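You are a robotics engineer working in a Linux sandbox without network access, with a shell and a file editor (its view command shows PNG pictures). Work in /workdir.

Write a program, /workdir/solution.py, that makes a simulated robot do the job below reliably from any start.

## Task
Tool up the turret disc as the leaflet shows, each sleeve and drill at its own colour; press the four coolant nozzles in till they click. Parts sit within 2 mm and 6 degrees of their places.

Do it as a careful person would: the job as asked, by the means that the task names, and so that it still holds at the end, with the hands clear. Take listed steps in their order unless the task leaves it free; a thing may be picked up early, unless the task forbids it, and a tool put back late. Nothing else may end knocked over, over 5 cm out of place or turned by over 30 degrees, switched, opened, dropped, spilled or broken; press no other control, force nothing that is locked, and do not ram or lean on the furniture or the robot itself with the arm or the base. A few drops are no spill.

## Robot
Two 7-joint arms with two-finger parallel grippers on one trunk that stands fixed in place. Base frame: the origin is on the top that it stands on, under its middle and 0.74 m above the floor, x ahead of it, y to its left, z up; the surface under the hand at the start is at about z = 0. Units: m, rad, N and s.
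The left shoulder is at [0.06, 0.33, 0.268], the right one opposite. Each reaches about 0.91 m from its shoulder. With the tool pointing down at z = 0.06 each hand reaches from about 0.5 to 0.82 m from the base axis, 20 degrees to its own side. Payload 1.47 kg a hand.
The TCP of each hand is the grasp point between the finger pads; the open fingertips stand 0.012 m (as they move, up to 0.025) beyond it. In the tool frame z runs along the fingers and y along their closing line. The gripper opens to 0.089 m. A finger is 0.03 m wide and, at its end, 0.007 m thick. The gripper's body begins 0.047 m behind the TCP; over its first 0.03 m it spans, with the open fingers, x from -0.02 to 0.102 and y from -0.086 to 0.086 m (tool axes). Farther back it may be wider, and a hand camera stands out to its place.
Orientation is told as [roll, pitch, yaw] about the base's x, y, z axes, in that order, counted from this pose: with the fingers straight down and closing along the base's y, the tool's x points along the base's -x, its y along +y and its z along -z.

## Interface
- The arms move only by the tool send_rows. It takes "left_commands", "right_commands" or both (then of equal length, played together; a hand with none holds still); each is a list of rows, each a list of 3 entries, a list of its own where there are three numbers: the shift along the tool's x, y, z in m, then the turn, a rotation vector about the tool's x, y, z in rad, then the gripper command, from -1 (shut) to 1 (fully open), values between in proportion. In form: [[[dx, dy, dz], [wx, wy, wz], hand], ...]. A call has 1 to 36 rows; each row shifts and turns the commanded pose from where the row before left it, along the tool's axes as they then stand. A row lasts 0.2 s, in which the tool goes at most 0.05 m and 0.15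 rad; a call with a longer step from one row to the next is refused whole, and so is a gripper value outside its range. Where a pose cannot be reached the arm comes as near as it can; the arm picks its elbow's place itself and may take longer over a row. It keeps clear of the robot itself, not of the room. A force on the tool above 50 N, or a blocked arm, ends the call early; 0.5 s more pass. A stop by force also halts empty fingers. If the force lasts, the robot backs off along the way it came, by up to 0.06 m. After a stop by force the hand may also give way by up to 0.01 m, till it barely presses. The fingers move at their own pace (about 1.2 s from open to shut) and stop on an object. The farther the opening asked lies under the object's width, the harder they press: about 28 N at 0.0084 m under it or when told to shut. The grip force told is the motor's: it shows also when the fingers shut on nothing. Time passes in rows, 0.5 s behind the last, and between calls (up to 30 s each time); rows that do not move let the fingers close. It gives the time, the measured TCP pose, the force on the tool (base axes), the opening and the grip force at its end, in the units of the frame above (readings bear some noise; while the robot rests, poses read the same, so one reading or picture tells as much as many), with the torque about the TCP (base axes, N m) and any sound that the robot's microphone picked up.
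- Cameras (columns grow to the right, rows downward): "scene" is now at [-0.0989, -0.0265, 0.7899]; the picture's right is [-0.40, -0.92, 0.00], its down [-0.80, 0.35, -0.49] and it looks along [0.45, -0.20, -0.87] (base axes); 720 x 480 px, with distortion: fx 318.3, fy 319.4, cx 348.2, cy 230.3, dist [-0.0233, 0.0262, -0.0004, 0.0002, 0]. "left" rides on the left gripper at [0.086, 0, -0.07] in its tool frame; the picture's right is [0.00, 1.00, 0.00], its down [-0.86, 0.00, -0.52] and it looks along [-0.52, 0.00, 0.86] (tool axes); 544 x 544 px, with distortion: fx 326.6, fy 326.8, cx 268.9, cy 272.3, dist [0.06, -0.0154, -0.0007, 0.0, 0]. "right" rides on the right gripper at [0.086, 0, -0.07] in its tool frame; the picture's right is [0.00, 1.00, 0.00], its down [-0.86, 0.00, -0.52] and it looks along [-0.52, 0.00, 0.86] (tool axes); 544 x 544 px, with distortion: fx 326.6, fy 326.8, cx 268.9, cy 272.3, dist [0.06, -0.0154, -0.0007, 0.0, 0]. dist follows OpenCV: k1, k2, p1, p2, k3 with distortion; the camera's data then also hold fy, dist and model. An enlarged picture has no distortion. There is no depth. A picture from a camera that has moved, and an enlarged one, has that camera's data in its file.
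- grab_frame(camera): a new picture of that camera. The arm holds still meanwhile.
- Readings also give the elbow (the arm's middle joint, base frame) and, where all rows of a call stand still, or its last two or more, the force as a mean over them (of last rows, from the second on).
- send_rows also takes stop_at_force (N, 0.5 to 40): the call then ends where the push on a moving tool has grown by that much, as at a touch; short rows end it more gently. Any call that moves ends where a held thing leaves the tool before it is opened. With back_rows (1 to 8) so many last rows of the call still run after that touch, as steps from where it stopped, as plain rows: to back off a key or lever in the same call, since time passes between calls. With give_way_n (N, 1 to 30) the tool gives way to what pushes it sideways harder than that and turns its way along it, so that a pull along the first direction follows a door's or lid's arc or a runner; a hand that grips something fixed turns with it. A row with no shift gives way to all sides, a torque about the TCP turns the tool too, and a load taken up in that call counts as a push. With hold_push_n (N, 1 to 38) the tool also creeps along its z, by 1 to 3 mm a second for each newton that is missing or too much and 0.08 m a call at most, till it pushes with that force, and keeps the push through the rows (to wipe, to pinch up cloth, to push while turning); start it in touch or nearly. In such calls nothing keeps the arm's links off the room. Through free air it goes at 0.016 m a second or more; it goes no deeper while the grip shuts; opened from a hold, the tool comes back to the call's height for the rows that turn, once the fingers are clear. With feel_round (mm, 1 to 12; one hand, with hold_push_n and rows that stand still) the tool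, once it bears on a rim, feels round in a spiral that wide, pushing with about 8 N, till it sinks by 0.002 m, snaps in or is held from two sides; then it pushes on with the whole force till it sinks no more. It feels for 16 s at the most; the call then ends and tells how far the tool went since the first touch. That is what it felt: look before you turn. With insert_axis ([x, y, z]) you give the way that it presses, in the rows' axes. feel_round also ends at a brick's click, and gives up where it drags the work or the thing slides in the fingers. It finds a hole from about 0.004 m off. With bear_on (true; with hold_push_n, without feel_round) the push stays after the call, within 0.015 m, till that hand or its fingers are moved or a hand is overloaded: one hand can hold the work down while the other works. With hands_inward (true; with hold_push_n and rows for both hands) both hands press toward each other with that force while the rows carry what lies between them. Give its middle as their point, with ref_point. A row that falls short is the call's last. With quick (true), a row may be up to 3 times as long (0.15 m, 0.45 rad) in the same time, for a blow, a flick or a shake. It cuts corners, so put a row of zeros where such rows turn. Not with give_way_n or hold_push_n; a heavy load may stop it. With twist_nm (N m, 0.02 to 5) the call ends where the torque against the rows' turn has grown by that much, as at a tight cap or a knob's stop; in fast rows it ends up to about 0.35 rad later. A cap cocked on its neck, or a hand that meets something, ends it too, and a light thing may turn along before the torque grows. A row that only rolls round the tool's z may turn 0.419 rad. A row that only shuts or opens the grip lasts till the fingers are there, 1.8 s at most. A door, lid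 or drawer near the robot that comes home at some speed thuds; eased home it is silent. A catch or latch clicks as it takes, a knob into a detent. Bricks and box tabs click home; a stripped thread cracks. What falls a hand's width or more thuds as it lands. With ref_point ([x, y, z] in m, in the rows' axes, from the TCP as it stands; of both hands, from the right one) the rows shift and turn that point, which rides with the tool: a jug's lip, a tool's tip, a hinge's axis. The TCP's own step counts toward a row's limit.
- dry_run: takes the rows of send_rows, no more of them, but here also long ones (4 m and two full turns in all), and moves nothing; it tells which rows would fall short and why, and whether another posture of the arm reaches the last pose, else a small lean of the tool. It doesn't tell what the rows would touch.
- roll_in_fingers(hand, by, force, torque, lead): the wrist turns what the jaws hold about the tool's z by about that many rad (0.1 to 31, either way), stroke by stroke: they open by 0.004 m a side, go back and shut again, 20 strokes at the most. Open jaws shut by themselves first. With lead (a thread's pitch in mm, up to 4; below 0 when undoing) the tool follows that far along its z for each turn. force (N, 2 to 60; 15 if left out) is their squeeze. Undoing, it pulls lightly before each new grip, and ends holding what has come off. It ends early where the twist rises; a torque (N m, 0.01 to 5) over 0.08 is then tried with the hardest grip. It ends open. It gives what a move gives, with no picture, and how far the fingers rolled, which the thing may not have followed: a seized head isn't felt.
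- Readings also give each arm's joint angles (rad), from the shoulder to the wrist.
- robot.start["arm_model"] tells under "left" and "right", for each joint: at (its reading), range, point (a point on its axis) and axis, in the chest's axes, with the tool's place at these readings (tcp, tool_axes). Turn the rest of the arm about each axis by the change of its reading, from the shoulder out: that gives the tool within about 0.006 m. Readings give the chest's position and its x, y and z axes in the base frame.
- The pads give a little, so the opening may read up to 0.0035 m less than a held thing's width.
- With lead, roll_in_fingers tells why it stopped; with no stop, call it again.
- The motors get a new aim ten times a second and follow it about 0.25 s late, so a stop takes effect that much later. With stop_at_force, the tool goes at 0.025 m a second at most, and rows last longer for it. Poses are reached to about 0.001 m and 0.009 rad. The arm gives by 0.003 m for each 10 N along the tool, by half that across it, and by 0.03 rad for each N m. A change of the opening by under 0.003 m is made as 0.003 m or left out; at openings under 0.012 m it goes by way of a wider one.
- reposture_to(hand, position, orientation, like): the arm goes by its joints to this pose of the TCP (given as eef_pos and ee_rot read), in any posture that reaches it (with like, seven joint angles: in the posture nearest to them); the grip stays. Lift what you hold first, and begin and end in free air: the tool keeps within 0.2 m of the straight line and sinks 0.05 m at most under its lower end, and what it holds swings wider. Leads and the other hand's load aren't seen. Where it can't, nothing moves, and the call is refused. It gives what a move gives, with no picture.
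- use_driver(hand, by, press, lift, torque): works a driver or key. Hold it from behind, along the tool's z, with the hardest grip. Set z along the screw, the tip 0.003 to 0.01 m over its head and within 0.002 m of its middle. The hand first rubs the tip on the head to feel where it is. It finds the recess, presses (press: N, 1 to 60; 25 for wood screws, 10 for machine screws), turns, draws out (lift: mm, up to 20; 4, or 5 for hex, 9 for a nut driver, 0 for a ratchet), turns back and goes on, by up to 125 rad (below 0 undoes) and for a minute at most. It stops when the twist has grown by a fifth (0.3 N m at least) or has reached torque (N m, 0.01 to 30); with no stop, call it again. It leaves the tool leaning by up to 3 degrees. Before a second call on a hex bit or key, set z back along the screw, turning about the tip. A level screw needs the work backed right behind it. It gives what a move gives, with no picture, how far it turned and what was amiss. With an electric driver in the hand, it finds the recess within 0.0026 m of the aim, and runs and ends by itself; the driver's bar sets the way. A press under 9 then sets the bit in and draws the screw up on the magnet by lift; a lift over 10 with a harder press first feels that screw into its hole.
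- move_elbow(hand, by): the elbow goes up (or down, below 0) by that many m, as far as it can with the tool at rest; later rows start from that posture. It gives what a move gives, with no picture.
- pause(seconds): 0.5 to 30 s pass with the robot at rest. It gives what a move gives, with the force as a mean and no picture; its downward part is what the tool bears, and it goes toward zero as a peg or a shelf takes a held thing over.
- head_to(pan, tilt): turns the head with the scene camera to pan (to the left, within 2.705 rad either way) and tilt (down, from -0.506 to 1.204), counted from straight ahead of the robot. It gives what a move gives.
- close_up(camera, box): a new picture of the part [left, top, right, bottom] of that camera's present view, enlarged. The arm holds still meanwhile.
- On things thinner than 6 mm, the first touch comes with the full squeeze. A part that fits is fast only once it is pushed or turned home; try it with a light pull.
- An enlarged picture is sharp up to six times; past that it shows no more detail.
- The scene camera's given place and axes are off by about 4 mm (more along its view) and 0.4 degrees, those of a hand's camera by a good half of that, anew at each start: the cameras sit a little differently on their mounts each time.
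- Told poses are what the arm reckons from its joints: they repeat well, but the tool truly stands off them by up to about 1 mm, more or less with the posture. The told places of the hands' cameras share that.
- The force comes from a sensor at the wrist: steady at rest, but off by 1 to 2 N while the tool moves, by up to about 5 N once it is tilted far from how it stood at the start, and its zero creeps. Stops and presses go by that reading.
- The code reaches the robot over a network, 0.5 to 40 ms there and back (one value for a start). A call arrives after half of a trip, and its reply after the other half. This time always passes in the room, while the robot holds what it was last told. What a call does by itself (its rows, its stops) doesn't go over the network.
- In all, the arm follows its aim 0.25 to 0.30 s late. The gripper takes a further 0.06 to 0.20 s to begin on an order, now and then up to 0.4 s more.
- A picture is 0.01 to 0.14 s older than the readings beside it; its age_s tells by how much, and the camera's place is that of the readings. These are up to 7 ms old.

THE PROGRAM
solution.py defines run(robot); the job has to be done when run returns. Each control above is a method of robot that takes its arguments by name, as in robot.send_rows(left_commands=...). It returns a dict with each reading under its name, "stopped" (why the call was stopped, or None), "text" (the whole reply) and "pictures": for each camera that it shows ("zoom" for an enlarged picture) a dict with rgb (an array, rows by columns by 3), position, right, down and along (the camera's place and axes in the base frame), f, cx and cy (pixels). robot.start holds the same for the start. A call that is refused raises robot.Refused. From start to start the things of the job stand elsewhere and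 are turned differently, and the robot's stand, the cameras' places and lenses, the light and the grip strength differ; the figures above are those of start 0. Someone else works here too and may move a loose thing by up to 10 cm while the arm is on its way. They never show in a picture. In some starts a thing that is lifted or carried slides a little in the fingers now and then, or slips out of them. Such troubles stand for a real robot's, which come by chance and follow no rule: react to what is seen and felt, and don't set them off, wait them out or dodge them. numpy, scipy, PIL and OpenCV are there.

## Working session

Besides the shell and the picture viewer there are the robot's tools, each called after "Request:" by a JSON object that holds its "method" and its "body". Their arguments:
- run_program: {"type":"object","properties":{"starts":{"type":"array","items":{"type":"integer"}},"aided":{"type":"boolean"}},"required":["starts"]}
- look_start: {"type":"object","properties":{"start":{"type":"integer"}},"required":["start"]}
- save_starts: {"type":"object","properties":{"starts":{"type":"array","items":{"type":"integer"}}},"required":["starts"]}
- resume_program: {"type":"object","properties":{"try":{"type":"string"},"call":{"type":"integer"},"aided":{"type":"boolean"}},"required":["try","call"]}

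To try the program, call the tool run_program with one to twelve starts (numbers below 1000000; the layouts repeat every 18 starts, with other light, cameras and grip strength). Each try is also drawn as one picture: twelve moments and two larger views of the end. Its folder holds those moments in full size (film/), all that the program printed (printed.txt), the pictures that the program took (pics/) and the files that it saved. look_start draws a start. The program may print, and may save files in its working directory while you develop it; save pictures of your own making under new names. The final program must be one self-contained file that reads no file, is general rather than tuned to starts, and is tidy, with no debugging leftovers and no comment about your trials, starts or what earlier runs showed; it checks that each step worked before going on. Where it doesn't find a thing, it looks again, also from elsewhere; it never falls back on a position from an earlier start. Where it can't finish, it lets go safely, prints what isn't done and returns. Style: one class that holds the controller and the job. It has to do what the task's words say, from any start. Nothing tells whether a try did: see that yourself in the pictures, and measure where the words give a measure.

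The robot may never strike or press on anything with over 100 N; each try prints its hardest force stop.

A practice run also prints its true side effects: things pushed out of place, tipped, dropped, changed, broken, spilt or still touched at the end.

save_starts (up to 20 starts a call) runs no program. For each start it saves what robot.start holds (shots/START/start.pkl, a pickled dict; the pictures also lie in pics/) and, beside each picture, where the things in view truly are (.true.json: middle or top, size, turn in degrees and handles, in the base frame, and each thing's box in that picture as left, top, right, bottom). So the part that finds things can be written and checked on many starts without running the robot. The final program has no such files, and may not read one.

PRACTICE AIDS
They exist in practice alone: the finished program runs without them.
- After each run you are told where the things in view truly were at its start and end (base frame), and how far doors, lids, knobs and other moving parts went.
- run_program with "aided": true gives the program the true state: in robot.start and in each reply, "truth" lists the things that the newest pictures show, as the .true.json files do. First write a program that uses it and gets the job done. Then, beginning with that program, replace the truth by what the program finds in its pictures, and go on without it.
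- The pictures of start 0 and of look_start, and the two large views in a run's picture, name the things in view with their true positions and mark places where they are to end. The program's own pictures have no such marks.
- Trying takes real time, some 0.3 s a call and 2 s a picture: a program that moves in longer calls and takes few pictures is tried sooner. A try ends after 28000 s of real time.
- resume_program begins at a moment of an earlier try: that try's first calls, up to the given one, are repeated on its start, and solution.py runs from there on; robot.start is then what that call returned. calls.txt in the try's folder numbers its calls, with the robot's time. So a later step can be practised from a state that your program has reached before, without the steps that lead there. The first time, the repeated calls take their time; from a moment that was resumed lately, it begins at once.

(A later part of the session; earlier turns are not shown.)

Request:
{"method": "run_program", "body": {"starts": [30,31,32,33,34,35,36,37,38,39], "aided": true}}

```text
start 30: the program ran to its end; ended at 2296 s after 1177 calls; force stops 0; side effects: none; picture: runs/039_start30/film.png
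truly, at the start (base frame, m): black roughing holder middle [0.333, -0.425, 0.035], turned -107.0 degrees; silver finishing holder middle [0.238, -0.023, 0.035], turned 86.0 degrees; gold threading holder middle [0.362, -0.033, 0.035], turned 86.0 degrees; boring holder middle [0.299, -0.044, 0.041], turned 86.0 degrees; boring holder middle [0.423, -0.051, 0.041], turned 86.0 degrees; boring holder middle [0.278, -0.395, 0.041], turned -107.0 degrees; boring holder middle [0.396, -0.431, 0.041], turned -107.0 degrees; green reducing sleeve middle [0.261, -0.569, 0.023], turned -91.0 degrees; machine reamer middle [0.353, 0.136, 0.063], turned -102.0 degrees; red reducing sleeve middle [0.317, -0.57, 0.023], turned -91.0 degrees; spotting drill middle [0.408, 0.124, 0.049], turned -102.0 degrees; yellow reducing sleeve middle [0.373, -0.571, 0.023], turned -91.0 degrees; core drill middle [0.463, 0.112, 0.054], turned -102.0 degrees; blue reducing sleeve middle [0.205, -0.568, 0.023], turned -91.0 degrees; stub drill middle [0.517, 0.1, 0.059], turned -102.0 degrees; coolant nozzle middle [0.204, -0.618, 0.038], turned -91.0 degrees
truly, at the end (base frame, m): black roughing holder middle [0.242, -0.22, 0.065], turned 180.0 degrees; silver finishing holder middle [0.35, -0.332, 0.065], turned -90.0 degrees; gold threading holder middle [0.349, -0.11, 0.065], turned 92.0 degrees; orange blanking stopper middle [0.442, -0.22, 0.066], turned -89.0 degrees; boring holder middle [0.283, -0.153, 0.071], turned 135.0 degrees; boring holder middle [0.283, -0.287, 0.071], turned -134.0 degrees; boring holder middle [0.417, -0.287, 0.071], turned -45.0 degrees; boring holder middle [0.417, -0.153, 0.071], turned 45.0 degrees; green reducing sleeve middle [0.415, -0.155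, 0.101], turned -151.0 degrees; machine reamer middle [0.415, -0.155, 0.137], turned -135.0 degrees; spotting drill middle [0.285, -0.285, 0.123], turned -165.0 degrees; core drill middle [0.285, -0.154, 0.128], turned -105.0 degrees; blue reducing sleeve middle [0.415, -0.285, 0.101], turned -15.0 degrees; stub drill middle [0.415, -0.285, 0.133], turned -135.0 degrees; coolant nozzle middle [0.388, -0.258, 0.088], turned -54.0 degrees; coolant nozzle middle [0.387, -0.182, 0.088], turned -8.0 degrees

start 31: the program ran to its end; ended at 7277 s after 2236 calls; force stops 0; side effects: none; picture: runs/039_start31/film.png
truly, at the start (base frame, m): black roughing holder middle [0.273, -0.43, 0.035], turned -78.0 degrees; gold threading holder middle [0.265, -0.02, 0.035], turned 112.0 degrees; orange blanking stopper middle [0.39, -0.389, 0.036], turned -78.0 degrees; boring holder middle [0.328, -0.011, 0.041], turned 112.0 degrees; boring holder middle [0.209, -0.431, 0.041], turned -78.0 degrees; boring holder middle [0.33, -0.405, 0.041], turned -78.0 degrees; green reducing sleeve middle [0.355, -0.568, 0.023], turned -96.0 degrees; machine reamer middle [0.328, 0.134, 0.063], turned -84.0 degrees; red reducing sleeve middle [0.411, -0.574, 0.023], turned -96.0 degrees; spotting drill middle [0.384, 0.139, 0.049], turned -84.0 degrees; yellow reducing sleeve middle [0.467, -0.58, 0.023], turned -96.0 degrees; core drill middle [0.44, 0.145, 0.054], turned -84.0 degrees; blue reducing sleeve middle [0.3, -0.562, 0.023], turned -96.0 degrees; stub drill middle [0.495, 0.15, 0.059], turned -84.0 degrees; coolant nozzle middle [0.294, -0.612, 0.038], turned -96.0 degrees; coolant nozzle middle [0.35, -0.618, 0.038], turned -96.0 degrees
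truly, at the end (base frame, m): black roughing holder middle [0.171, -0.366, 0.023], turned -30.0 degrees; silver finishing holder middle [0.35, -0.332, 0.065], turned -90.0 degrees; gold threading holder middle [0.35, -0.11, 0.065], turned 90.0 degrees; orange blanking stopper middle [0.442, -0.22, 0.066], turned -120.0 degrees; boring holder middle [0.283, -0.153, 0.071], turned 134.0 degrees; boring holder middle [0.283, -0.287, 0.071], turned -135.0 degrees; boring holder middle [0.417, -0.287, 0.071], turned -45.0 degrees; machine reamer middle [0.328, 0.134, 0.063], turned -84.0 degrees; spotting drill middle [0.252, -0.308, 0.005], turned 44.0 degrees; core drill middle [0.285, -0.154, 0.128], turned -105.0 degrees; blue reducing sleeve middle [0.415, -0.285, 0.101], turned -45.0 degrees; stub drill middle [0.415, -0.285, 0.133], turned -134.0 degrees; coolant nozzle middle [0.387, -0.258, 0.088], turned -45.0 degrees; sleeve block middle [0.38, -0.595, 0.014], turned -96.0 degrees
LOST the nozzle is nowhere to be seen
LOST neither hand can move the black holder
LOST the boring holder is nowhere to be seen
LOST neither hand can move the red drill

start 32: the program ran to its end; ended at 5141 s after 2778 calls; force stops 0; side effects: none; picture: runs/039_start32/film.png
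truly, at the start (base frame, m): black roughing holder middle [0.343, -0.418, 0.035], turned -72.0 degrees; silver finishing holder middle [0.286, -0.042, 0.035], turned 104.0 degrees; gold threading holder middle [0.407, -0.013, 0.035], turned 104.0 degrees; orange blanking stopper middle [0.456, -0.364, 0.036], turned -72.0 degrees; boring holder middle [0.35, -0.043, 0.041], turned 104.0 degrees; boring holder middle [0.47, -0.012, 0.041], turned 104.0 degrees; boring holder middle [0.28, -0.425, 0.041], turned -72.0 degrees; boring holder middle [0.398, -0.386, 0.041], turned -72.0 degrees; green reducing sleeve middle [0.258, -0.532, 0.023], turned -95.0 degrees; machine reamer middle [0.318, 0.118, 0.063], turned -94.0 degrees; red reducing sleeve middle [0.314, -0.537, 0.023], turned -95.0 degrees; spotting drill middle [0.374, 0.114, 0.049], turned -94.0 degrees; yellow reducing sleeve middle [0.37, -0.542, 0.023], turned -95.0 degrees; core drill middle [0.43, 0.11, 0.054], turned -94.0 degrees; blue reducing sleeve middle [0.202, -0.527, 0.023], turned -95.0 degrees; stub drill middle [0.486, 0.106, 0.059], turned -94.0 degrees
truly, at the end (base frame, m): silver finishing holder middle [0.35, -0.332, 0.065], turned -90.0 degrees; gold threading holder middle [0.35, -0.11, 0.065], turned 90.0 degrees; orange blanking stopper middle [0.442, -0.22, 0.066], turned -90.0 degrees; boring holder middle [0.358, -0.065, 0.063], turned -141.0 degrees; boring holder middle [0.283, -0.287, 0.071], turned -136.0 degrees; boring holder middle [0.417, -0.287, 0.071], turned -45.0 degrees; boring holder middle [0.417, -0.153, 0.071], turned 44.0 degrees; green reducing sleeve middle [0.415, -0.155, 0.101], turned -12.0 degrees; machine reamer middle [0.415, -0.155,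 0.137], turned -135.0 degrees; spotting drill middle [0.285, -0.285, 0.123], turned -165.0 degrees; core drill middle [0.43, 0.11, 0.054], turned -94.0 degrees; blue reducing sleeve middle [0.415, -0.285, 0.101], turned -34.0 degrees; stub drill middle [0.415, -0.285, 0.133], turned -135.0 degrees; coolant nozzle middle [0.388, -0.258, 0.088], turned -38.0 degrees; coolant nozzle middle [0.388, -0.183, 0.088], turned -34.0 degrees; sleeve block middle [0.283, -0.562, 0.014], turned -97.0 degrees
LOST the nozzle is nowhere to be seen
LOST the black holder could not be mounted
LOST the boring holder could not be mounted

start 33: the program ran to its end; ended at 12817 s after 4933 calls; force stops 0; side effects: none; picture: runs/039_start33/film.png
truly, at the start (base frame, m): black roughing holder middle [0.281, -0.434, 0.035], turned -111.0 degrees; silver finishing holder middle [0.275, -0.041, 0.035], turned 107.0 degrees; gold threading holder middle [0.393, -0.006, 0.035], turned 107.0 degrees; boring holder middle [0.339, -0.039, 0.041], turned 107.0 degrees; boring holder middle [0.457, -0.001, 0.041], turned 107.0 degrees; boring holder middle [0.228, -0.399, 0.041], turned -111.0 degrees; boring holder middle [0.344, -0.444, 0.041], turned -111.0 degrees; green reducing sleeve middle [0.29, -0.606, 0.023], turned -72.0 degrees; red reducing sleeve middle [0.343, -0.589, 0.023], turned -72.0 degrees; spotting drill middle [0.387, 0.182, 0.049], turned -118.0 degrees; yellow reducing sleeve middle [0.396, -0.572, 0.023], turned -72.0 degrees; core drill middle [0.436, 0.155, 0.054], turned -118.0 degrees; blue reducing sleeve middle [0.237, -0.624, 0.023], turned -72.0 degrees; stub drill middle [0.485, 0.129, 0.059], turned -118.0 degrees; coolant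 nozzle middle [0.252, -0.671, 0.038], turned -72.0 degrees; coolant nozzle middle [0.306, -0.654, 0.038], turned -72.0 degrees
truly, at the end (base frame, m): black roughing holder middle [0.242, -0.22, 0.065], turned -180.0 degrees; silver finishing holder middle [0.35, -0.332, 0.065], turned -90.0 degrees; gold threading holder middle [0.35, -0.11, 0.065], turned 90.0 degrees; orange blanking stopper middle [0.442, -0.22, 0.066], turned -83.0 degrees; boring holder middle [0.283, -0.153, 0.071], turned 135.0 degrees; boring holder middle [0.283, -0.287, 0.071], turned -134.0 degrees; boring holder middle [0.417, -0.287, 0.071], turned -45.0 degrees; boring holder middle [0.417, -0.153, 0.071], turned 45.0 degrees; green reducing sleeve middle [0.415, -0.155, 0.101], turned -39.0 degrees; spotting drill middle [0.285, -0.285, 0.123], turned -167.0 degrees; core drill middle [0.285, -0.155, 0.128], turned -135.0 degrees; stub drill middle [0.415, -0.285, 0.133], turned -111.0 degrees; coolant nozzle middle [0.387, -0.183, 0.088], turned -12.0 degrees; sleeve block middle [0.322, -0.62, 0.014], turned -72.0 degrees
LOST the green drill could not be mounted

start 34: the program ran to its end; ended at 2188 s after 1198 calls; force stops 0; side effects: none; picture: runs/039_start34/film.png
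truly, at the start (base frame, m): black roughing holder middle [0.293, -0.457, 0.035], turned -89.0 degrees; silver finishing holder middle [0.246, 0.013, 0.035], turned 88.0 degrees; gold threading holder middle [0.37, 0.007, 0.035], turned 88.0 degrees; orange blanking stopper middle [0.417, -0.44, 0.036], turned -89.0 degrees; boring holder middle [0.308, -0.006, 0.041], turned 88.0 degrees; boring holder middle [0.432, -0.01, 0.041], turned 88.0 degrees; boring holder middle [0.231, -0.445, 0.041], turned -89.0 degrees; boring holder middle [0.355, -0.443, 0.041], turned -89.0 degrees; green reducing sleeve middle [0.251, -0.608, 0.023], turned -58.0 degrees; machine reamer middle [0.307, 0.135, 0.063], turned -96.0 degrees; red reducing sleeve middle [0.298, -0.579, 0.023], turned -58.0 degrees; spotting drill middle [0.363, 0.129, 0.049], turned -96.0 degrees; yellow reducing sleeve middle [0.346, -0.55, 0.023], turned -58.0 degrees; core drill middle [0.419, 0.124, 0.054], turned -96.0 degrees; blue reducing sleeve middle [0.203, -0.638, 0.023], turned -58.0 degrees; stub drill middle [0.474, 0.118, 0.059], turned -96.0 degrees
truly, at the end (base frame, m): black roughing holder middle [0.242, -0.22, 0.065], turned -180.0 degrees; silver finishing holder middle [0.351, -0.332, 0.065], turned -88.0 degrees; gold threading holder middle [0.35, -0.11, 0.065], turned 90.0 degrees; orange blanking stopper middle [0.442, -0.22, 0.066], turned -90.0 degrees; boring holder middle [0.283, -0.153, 0.071], turned 135.0 degrees; boring holder middle [0.283, -0.287, 0.071], turned -134.0 degrees; boring holder middle [0.417, -0.287, 0.071], turned -45.0 degrees; boring holder middle [0.417, -0.153, 0.071], turned 46.0 degrees; green reducing sleeve middle [0.416, -0.155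, 0.101], turned 15.0 degrees; machine reamer middle [0.415, -0.155, 0.137], turned -134.0 degrees; spotting drill middle [0.285, -0.285, 0.123], turned -165.0 degrees; core drill middle [0.285, -0.154, 0.128], turned -104.0 degrees; blue reducing sleeve middle [0.415, -0.285, 0.101], turned 25.0 degrees; stub drill middle [0.415, -0.285, 0.133], turned -135.0 degrees; coolant nozzle middle [0.388, -0.258, 0.088], turned 15.0 degrees; coolant nozzle middle [0.388, -0.183, 0.088], turned 15.0 degrees

start 35: the program ran to its end; ended at 4444 s after 2603 calls; force stops 0; side effects: none; picture: runs/039_start35/film.png
truly, at the start (base frame, m): black roughing holder middle [0.293, -0.43, 0.035], turned -98.0 degrees; silver finishing holder middle [0.296, -0.022, 0.035], turned 86.0 degrees; gold threading holder middle [0.419, -0.032, 0.035], turned 86.0 degrees; orange blanking stopper middle [0.418, -0.431, 0.036], turned -98.0 degrees; boring holder middle [0.356, -0.043, 0.041], turned 86.0 degrees; boring holder middle [0.48, -0.051, 0.041], turned 86.0 degrees; boring holder middle [0.233, -0.408, 0.041], turned -98.0 degrees; boring holder middle [0.356, -0.426, 0.041], turned -98.0 degrees; green reducing sleeve middle [0.474, -0.568, 0.023], turned -127.0 degrees; machine reamer middle [0.346, 0.112, 0.063], turned -73.0 degrees; red reducing sleeve middle [0.519, -0.602, 0.023], turned -127.0 degrees; spotting drill middle [0.399, 0.128, 0.049], turned -73.0 degrees; yellow reducing sleeve middle [0.564, -0.636, 0.023], turned -127.0 degrees; core drill middle [0.453, 0.145, 0.054], turned -73.0 degrees; blue reducing sleeve middle [0.429, -0.535, 0.023], turned -127.0 degrees; stub drill middle [0.506, 0.162, 0.059], turned -73.0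 degrees
truly, at the end (base frame, m): black roughing holder middle [0.295, -0.406, 0.076], turned -155.0 degrees; silver finishing holder middle [0.35, -0.332, 0.065], turned -90.0 degrees; gold threading holder middle [0.35, -0.11, 0.065], turned 91.0 degrees; orange blanking stopper middle [0.442, -0.22, 0.067], turned -99.0 degrees; boring holder middle [0.353, -0.053, 0.061], turned 61.0 degrees; boring holder middle [0.283, -0.287, 0.071], turned -136.0 degrees; boring holder middle [0.232, -0.409, 0.041], turned -97.0 degrees; boring holder middle [0.417, -0.153, 0.071], turned 45.0 degrees; green reducing sleeve middle [0.415, -0.155, 0.101], turned -75.0 degrees; machine reamer middle [0.415, -0.155, 0.137], turned -126.0 degrees; spotting drill middle [0.285, -0.285, 0.123], turned -135.0 degrees; core drill middle [0.453, 0.145, 0.054], turned -73.0 degrees; stub drill middle [0.506, 0.162, 0.059], turned -73.0 degrees; coolant nozzle middle [0.388, -0.258, 0.088], turned -62.0 degrees; coolant nozzle middle [0.387, -0.183, 0.088], turned -76.0 degrees
LOST neither hand can move the black holder
LOST the boring holder could not be mounted
LOST the boring holder could not be mounted

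start 36: the program ran to its end; ended at 5377 s after 1699 calls; force stops 0; side effects: none; picture: runs/039_start36/film.png
truly, at the start (base frame, m): black roughing holder middle [0.303, -0.418, 0.035], turned -84.0 degrees; silver finishing holder middle [0.172, -0.054, 0.035], turned 97.0 degrees; gold threading holder middle [0.295, -0.039, 0.035], turned 97.0 degrees; orange blanking stopper middle [0.425, -0.388, 0.036], turned -84.0 degrees; boring holder middle [0.236, -0.062, 0.041], turned 97.0 degrees; boring holder middle [0.359, -0.046, 0.041], turned 97.0 degrees; boring holder middle [0.24, -0.412, 0.041], turned -84.0 degrees; boring holder middle [0.363, -0.398, 0.041], turned -84.0 degrees; green reducing sleeve middle [0.204, -0.543, 0.023], turned -87.0 degrees; machine reamer middle [0.224, 0.071, 0.063], turned -73.0 degrees; red reducing sleeve middle [0.26, -0.54, 0.023], turned -87.0 degrees; spotting drill middle [0.277, 0.088, 0.049], turned -73.0 degrees; yellow reducing sleeve middle [0.316, -0.536, 0.023], turned -87.0 degrees; core drill middle [0.331, 0.104, 0.054], turned -73.0 degrees; blue reducing sleeve middle [0.148, -0.546, 0.023], turned -87.0 degrees; stub drill middle [0.384, 0.121, 0.059], turned -73.0 degrees
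truly, at the end (base frame, m): black roughing holder middle [0.242, -0.22, 0.065], turned -180.0 degrees; silver finishing holder middle [0.35, -0.332, 0.065], turned -90.0 degrees; gold threading holder middle [0.35, -0.11, 0.065], turned 90.0 degrees; orange blanking stopper middle [0.442, -0.22, 0.066], turned -90.0 degrees; boring holder middle [0.283, -0.153, 0.071], turned 134.0 degrees; boring holder middle [0.283, -0.287, 0.071], turned -136.0 degrees; boring holder middle [0.417, -0.287, 0.071], turned -45.0 degrees; boring holder middle [0.527, -0.06, 0.021], turned -101.0 degrees; green reducing sleeve middle [0.204, -0.543, 0.023], turned -87.0 degrees; machine reamer middle [0.224, 0.071, 0.063], turned -73.0 degrees; red reducing sleeve middle [0.286, -0.285, 0.101], turned -45.0 degrees; spotting drill middle [0.285, -0.285, 0.123], turned -142.0 degrees; yellow reducing sleeve middle [0.285, -0.154, 0.101], turned -15.0 degrees; core drill middle [0.285, -0.154, 0.128], turned -105.0 degrees; blue reducing sleeve middle [0.415, -0.285, 0.101], turned -15.0 degrees; stub drill middle [0.415, -0.285, 0.133], turned -105.0 degrees
LOST the boring holder is nowhere to be seen

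start 37: the program ran to its end; ended at 6235 s after 2612 calls; force stops 0; side effects: turret nozzle4 on the floor; picture: runs/039_start37/film.png
truly, at the start (base frame, m): black roughing holder middle [0.435, -0.278, 0.035], turned -47.0 degrees; silver finishing holder middle [0.142, -0.012, 0.035], turned 122.0 degrees; gold threading holder middle [0.248, 0.052, 0.035], turned 122.0 degrees; orange blanking stopper middle [0.515, -0.182, 0.036], turned -47.0 degrees; boring holder middle [0.203, 0.007, 0.041], turned 122.0 degrees; boring holder middle [0.308, 0.073, 0.041], turned 122.0 degrees; boring holder middle [0.381, -0.311, 0.041], turned -47.0 degrees; boring holder middle [0.472, -0.227, 0.041], turned -47.0 degrees; green reducing sleeve middle [0.646, -0.304, 0.023], turned -36.0 degrees; machine reamer middle [0.02, 0.114, 0.063], turned -47.0 degrees; red reducing sleeve middle [0.679, -0.259, 0.023], turned -36.0 degrees; spotting drill middle [0.062, 0.152, 0.049], turned -47.0 degrees; yellow reducing sleeve middle [0.712, -0.214, 0.023], turned -36.0 degrees; core drill middle [0.103, 0.19, 0.054], turned -47.0 degrees; blue reducing sleeve middle [0.613, -0.349, 0.023], turned -36.0 degrees; stub drill middle [0.144, 0.228, 0.059], turned -47.0 degrees
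truly, at the end (base frame, m): black roughing holder middle [0.256, -0.196, 0.065], turned -135.0 degrees; silver finishing holder middle [0.412, -0.199, 0.065], turned -44.0 degrees; gold threading holder middle [0.255, -0.042, 0.065], turned 135.0 degrees; orange blanking stopper middle [0.397, -0.055, 0.066], turned -45.0 degrees; boring holder middle [0.237, -0.12, 0.071], turned 178.0 degrees; boring holder middle [0.332, -0.215, 0.071], turned -90.0 degrees; boring holder middle [0.428, -0.12, 0.071], turned 1.0 degrees; boring holder middle [0.333, -0.025, 0.071], turned 90.0 degrees; green reducing sleeve middle [0.333, -0.028, 0.101], turned 1.0 degrees; machine reamer middle [0.333, -0.028, 0.137], turned 31.0 degrees; red reducing sleeve middle [0.333, -0.212, 0.101], turned -89.0 degrees; spotting drill middle [0.332, -0.212, 0.123], turned -30.0 degrees; yellow reducing sleeve middle [0.712, -0.213, 0.023], turned -36.0 degrees; core drill middle [0.103, 0.19, 0.054], turned -47.0 degrees; blue reducing sleeve middle [0.469, -0.128, 0.015], turned -27.0 degrees; stub drill middle [0.144, 0.228, 0.059], turned -47.0 degrees
LOST the nozzle is nowhere to be seen
LOST the boring holder could not be mounted
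LOST neither hand can move the blue sleeve

start 38: the program ran to its end; ended at 5185 s after 1862 calls; force stops 0; side effects: none; picture: runs/039_start38/film.png
truly, at the start (base frame, m): black roughing holder middle [0.241, -0.395, 0.035], turned -115.0 degrees; silver finishing holder middle [0.162, 0.049, 0.035], turned 83.0 degrees; gold threading holder middle [0.285, 0.033, 0.035], turned 83.0 degrees; orange blanking stopper middle [0.359, -0.434, 0.036], turned -115.0 degrees; boring holder middle [0.222, 0.025, 0.041], turned 83.0 degrees; boring holder middle [0.345, 0.011, 0.041], turned 83.0 degrees; boring holder middle [0.19, -0.356, 0.041], turned -115.0 degrees; boring holder middle [0.302, -0.41, 0.041], turned -115.0 degrees; green reducing sleeve middle [0.377, -0.597, 0.023], turned -92.0 degrees; machine reamer middle [0.388, 0.139, 0.063], turned -90.0 degrees; red reducing sleeve middle [0.433, -0.599, 0.023], turned -92.0 degrees; spotting drill middle [0.444, 0.139, 0.049], turned -90.0 degrees; yellow reducing sleeve middle [0.489, -0.6, 0.023], turned -92.0 degrees; core drill middle [0.5, 0.139, 0.054], turned -90.0 degrees; blue reducing sleeve middle [0.321, -0.596, 0.023], turned -92.0 degrees; stub drill middle [0.556, 0.139, 0.059], turned -90.0 degrees
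truly, at the end (base frame, m): black roughing holder middle [0.242, -0.22, 0.065], turned 180.0 degrees; silver finishing holder middle [0.35, -0.332, 0.065], turned -90.0 degrees; gold threading holder middle [0.35, -0.11, 0.065], turned 90.0 degrees; orange blanking stopper middle [0.442, -0.22, 0.066], turned 106.0 degrees; boring holder middle [0.283, -0.153, 0.071], turned 135.0 degrees; boring holder middle [0.283, -0.287, 0.071], turned -134.0 degrees; boring holder middle [0.417, -0.287, 0.071], turned -45.0 degrees; boring holder middle [0.417, -0.153, 0.071], turned 45.0 degrees; green reducing sleeve middle [0.415, -0.155, 0.101], turned -35.0 degrees; machine reamer middle [0.415, -0.155, 0.137], turned -110.0 degrees; red reducing sleeve middle [0.285, -0.285, 0.101], turned -45.0 degrees; spotting drill middle [0.285, -0.285, 0.123], turned -13.0 degrees; yellow reducing sleeve middle [0.285, -0.155, 0.101], turned -31.0 degrees; core drill middle [0.285, -0.154, 0.128], turned -105.0 degrees; blue reducing sleeve middle [0.415, -0.285, 0.101], turned -41.0 degrees; stub drill middle [0.415, -0.285, 0.133], turned -131.0 degrees

start 39: the program ran to its end; ended at 2872 s after 1042 calls; force stops 0; side effects: none; picture: runs/039_start39/film.png
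truly, at the start (base frame, m): black roughing holder middle [0.224, -0.438, 0.035], turned -79.0 degrees; silver finishing holder middle [0.301, -0.036, 0.035], turned 88.0 degrees; gold threading holder middle [0.425, -0.042, 0.035], turned 88.0 degrees; orange blanking stopper middle [0.343, -0.399, 0.036], turned -79.0 degrees; boring holder middle [0.362, -0.055, 0.041], turned 88.0 degrees; boring holder middle [0.486, -0.059, 0.041], turned 88.0 degrees; boring holder middle [0.16, -0.437, 0.041], turned -79.0 degrees; boring holder middle [0.282, -0.413, 0.041], turned -79.0 degrees; green reducing sleeve middle [0.425, -0.568, 0.023], turned -107.0 degrees; machine reamer middle [0.37, 0.164, 0.063], turned -123.0 degrees; red reducing sleeve middle [0.479, -0.585, 0.023], turned -107.0 degrees; spotting drill middle [0.417, 0.134, 0.049], turned -123.0 degrees; yellow reducing sleeve middle [0.532, -0.601, 0.023], turned -107.0 degrees; core drill middle [0.464, 0.103, 0.054], turned -123.0 degrees; blue reducing sleeve middle [0.372, -0.551, 0.023], turned -107.0 degrees; stub drill middle [0.511, 0.072, 0.059], turned -123.0 degrees
truly, at the end (base frame, m): black roughing holder middle [0.242, -0.22, 0.065], turned 180.0 degrees; silver finishing holder middle [0.35, -0.332, 0.065], turned -90.0 degrees; gold threading holder middle [0.35, -0.11, 0.065], turned 90.0 degrees; orange blanking stopper middle [0.442, -0.22, 0.066], turned -90.0 degrees; boring holder middle [0.283, -0.153, 0.071], turned 135.0 degrees; boring holder middle [0.283, -0.287, 0.071], turned -135.0 degrees; boring holder middle [0.417, -0.287, 0.071], turned -45.0 degrees; boring holder middle [0.417, -0.153, 0.071], turned 45.0 degrees; green reducing sleeve middle [0.415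, -0.155, 0.101], turned -45.0 degrees; machine reamer middle [0.415, -0.155, 0.137], turned -165.0 degrees; red reducing sleeve middle [0.465, -0.298, 0.015], turned 16.0 degrees; spotting drill middle [0.417, 0.134, 0.049], turned -123.0 degrees; core drill middle [0.285, -0.155, 0.128], turned -135.0 degrees; blue reducing sleeve middle [0.415, -0.285, 0.101], turned -75.0 degrees; stub drill middle [0.416, -0.285, 0.133], turned -165.0 degrees; coolant nozzle middle [0.388, -0.257, 0.088], turned -45.0 degrees
LOST the red sleeve is nowhere to be seen
```

```bash
cd /workdir && ls && cat build && ./build final && wc -l solution.py && awk 'length>120' solution.py | head && grep -n "note" solution.py | head
```

```text
RESUME
__pycache__
all18.py
base.py
build
cal0.npy
d_look.py
dev.py
ed.py
finder.py
finder_b.py
geo.py
job.py
job_v1.py
job_v10.py
job_v11.py
job_v2.py
job_v3.py
job_v4.py
job_v5.py
job_v6.py
job_v7.py
job_v8.py
job_v9.py
lay.py
lg
m2.py
m3.py
m_disc.py
m_disc2.py
m_disc3.py
m_grip.py
m_noz.py
m_parts.py
m_rings.py
m_sl.py
mont.py
pics
runs
shots
show.py
smoke.py
solution.py
st_held.py
start0
story.py
strip.py
t_agree.py
t_find.py
t_lost.py
t_noz.py
t_opt.py
t_plan.py
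t_seat.py
t_survey.py
t_z.py
tail_m.py
tail_x.py
tail_y.py
v
#!/bin/bash
cd /workdir
if [ "$1" = final ]; then python3 strip.py > solution.py; else cat job.py dev.py $1 > solution.py; fi
python3 -m py_compile solution.py
1795 solution.py
```

```bash
cd /workdir; cat all18.py | head -40
```

```text
from lay import *
import time
np.set_printoptions(suppress=True,linewidth=200,precision=3)
S.note=lambda s,*w: print('    ',*w) if w[0] in ('TROUBLE','draw aside') or w[0]=='=====' and (w[2]=='left' or w[4]!='disc' or abs(w[5][4])>0.25) else None
L=layouts()
for n in map(int,sys.argv[2:]) if sys.argv[2:] else sorted(L):
    q,P,d=L[n]; rng=np.random.default_rng(n); s=float(sys.argv[1])
    P={k:p@upright(*rng.normal(0,s,2),0,rng.normal(0,3*s)) if k in RACKS else p for k,p in P.items()}
    j=scene(P); j.calibrated=set(HANDS); print(n,flush=True)
    for f in j.fixtures.values(): f.inspected=True
    j.hand='left'; j.switch('right'); j.run()
```

```bash
cd /workdir && time python3 all18.py 0.002 1 && ./build && tail -5 solution.py && cat dev.py
```

```text
1
     draw aside boring holder orange carrier -0.0020721841380013095 [ 0.008 -0.006] 0.007836371458740443
    try:
        job.run()
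    except Exception:
        job.note(_tb.format_exc()); print(_tb.format_exc()[-200:])
    job.note("real time", _time.time() - job.t0, "cpu", _time.process_time())


# ================= development wrapper (not part of the final program)
import time as _time, pickle as _pickle, os as _os, traceback as _tb
class DevJob(TurretJob):
    def __init__(self, robot):
        self.logf = open("log.txt", "w"); self.nv = 0; self.t0 = _time.time()
        np.set_printoptions(suppress=True, linewidth=200)
        super().__init__(robot)
    quiet = False; seen = None
    def note(self, *words):
        if self.quiet: return
        print(f"[{self.readings.get('clock', 0):.0f}s c{getattr(self.robot, 'n', 0)} v{self.nv}]", *words, file=self.logf, flush=True)
    def look(self, points=None):
        view = super().look(points); self.nv += 1; view.n = self.nv; view.k = 0
        if self.seen is not None: self.seen.append(view)
        return view
    def fit(self, views, things, pivot, span, doubt, *a, **k):
        if self.quiet: return super().fit(views, things, pivot, span, doubt)
        view = views[-1]
        allthings = [*self.fixtures.values(), *self.parts]
        state = dict(view={k_: v for k_, v in vars(view).items() if k_ not in ('rgb', 'image')}, things=[(t.name, t.pose) for t in allthings],
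                     idx=[next(i for i, t in enumerate(allthings) if t is x) for x in things], pivot=pivot, span=span, doubt=doubt, a=a, k=k)
        r = super().fit(views, things, pivot, span, doubt, *a, **k)
        _os.makedirs("fits", exist_ok=True)
        if view.k == 0: cv2.imwrite(f"fits/{view.n:03d}.jpg", view.rgb[:, :, ::-1].astype(np.uint8), [1, 97])
        state['after'] = [t.pose for t in things]; state['r'] = r
        _pickle.dump(state, open(f"fits/{view.n:03d}_{view.k}.pkl", "wb")); view.k += 1
        return r
    def check_hold(self, stopped):
        p = self.held
        try: super().check_hold(stopped)
        except Trouble:
            self.note("DROP", p.name, "tool", self.tool()[:3, 3], "home", (p.home.pose @ p.slot)[:3, 3], stopped)
            print("DROP", p.name, np.round(self.tool()[:3, 3] - (p.home.pose @ p.slot)[:3, 3], 3))
            raise
    def settle(self, *a):
        self.quiet = True
        try: return super().settle(*a)
        finally: self.quiet = False
    def spot_part(self, part, place):
        self.seen = []
        pose = super().spot_part(part, place)
        if self.seen:
            part.pose = pose; ims = []
            for v in self.seen:
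                im = np.clip(v.rgb[:, :, ::-1] * min(2.0, 170 / np.percentile(v.rgb, 85)), 0, 255).astype(np.uint8)
                for u, w in project(v, self.edges_in(v, [part])[:, :3]) if pose is not None else (): cv2.circle(im, (int(u * 16), int(w * 16)), 14, (255, 0, 255), -1, cv2.LINE_AA, 4)
                ims.append(im)
            cv2.imwrite(f"search_{self.nv:03d}.jpg", np.hstack(ims)); part.pose = None
            views = [{k: (x.astype(np.uint8) if k == 'rgb' else x) for k, x in vars(v).items() if k != 'image'} for v in self.seen]
            _pickle.dump(dict(views=views, place=place, pose=pose, index=[p is part for p in self.parts].index(True), truth=self.robot.truth,
                              fixtures={k: f.pose for k, f in self.fixtures.items()}, free=self.free_spots, last=part.last, hand=self.hand, shoulder=self.shoulder,
                              parts=[(p.name, p.pose, p.home.name, p.slot, p.on and p.on.name) for p in self.parts]), open(f"search_{self.nv:03d}.pkl", "wb"))
        self.seen = None
        return pose
    def survey(self):
        if not self.fixtures: super().survey()
    def mount_part(self, *a, **k):
        _os.makedirs("states", exist_ok=True)
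        state = {k_: v for k_, v in vars(self).items() if k_ not in ('robot', 'logf', 't0')}
        state['readings'] = {k_: v for k_, v in self.readings.items() if k_ != 'pictures'}
        state['lens'] = {h: {k_: (v if k_ != 'rgb' else v[:, :1]) for k_, v in l.items()} for h, l in self.lens.items()}
        _pickle.dump(state, open(f"states/{self.robot.n:04d}.pkl", "wb"))
        return super().mount_part(*a, **k)
class _Count:
    def __init__(self, robot): self.r = robot; self.truth = None; self.n = 0; self.start = robot.start; self.Refused = robot.Refused; self.f = open("replies.txt", "w")
    def __getattr__(self, name):
        def call(**k):
            self.n += 1; rep = getattr(self.r, name)(**k)
            if rep.get('truth'): self.truth = rep['truth']
            extra = [l for l in rep['text'].split('\n') if not l.startswith(('left_', 'right_', 'chest', 'head', 'clock', 'left joints', 'right joints'))]
            h = 'left' if 'left_commands' in k or k.get('hand') == 'left' else 'right'
            if name not in ('close_up',):
                print(self.n, name, h, {a: (len(b) if 'commands' in a else b) for a, b in k.items()}, rep.get('clock'), rep.get(h + '_eef_pos'), rep.get(h + '_ee_rot'), 'F', rep.get(h + '_force'),
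                  'w', rep.get(h + '_gripper_width'), rep.get(h + '_finger_force'), 'j', rep.get(h + '_joint angles'), rep['stopped'], extra, file=self.f, flush=True)
            return rep
        return call
def run(robot):
    if 'arm_model' in robot.start and 'left' in robot.start['pictures']:
        job = DevJob(_Count(robot))
    else:
        path, *extra = open('/workdir/RESUME').read().strip().split('\n'); state = _pickle.load(open(path, 'rb')); state.pop('shapes'); state.pop('columns', 0)
        real = robot.start; robot.start = _pickle.load(open('/workdir/shots/0/start.pkl', 'rb'))
        job = DevJob(_Count(robot)); robot.start = real
        vars(job).update(state); job.robot.n = int(path[-8:-4])
        for t in job.fixtures.values(): t.draws = getattr(t, 'draws', 0)
        for t in job.parts: t.failed = getattr(t, 'failed', []); t.last = getattr(t, 'last', None); t.grip = None; t.graze = 0; t.laid = []; t.seat = getattr(t, 'seat', None)
        if 'readings' not in state: job.readings = robot.pause(seconds=0.5); job.robot.n += 1
        for t in [*job.fixtures.values(), *job.parts]: t.shape = job.shapes[t.name]; U, _, W = np.linalg.svd(t.pose[:3, :3]); t.pose = frame(t.pose[:3, 3], U @ W)
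        exec('\n'.join(extra), globals(), dict(job=job, robot=robot))
    try:
        job.run()
    except Exception:
        job.note(_tb.format_exc()); print(_tb.format_exc()[-200:])
    job.note("real time", _time.time() - job.t0, "cpu", _time.process_time())
real	0m8.541s
user	0m7.260s
sys	0m0.319s
```

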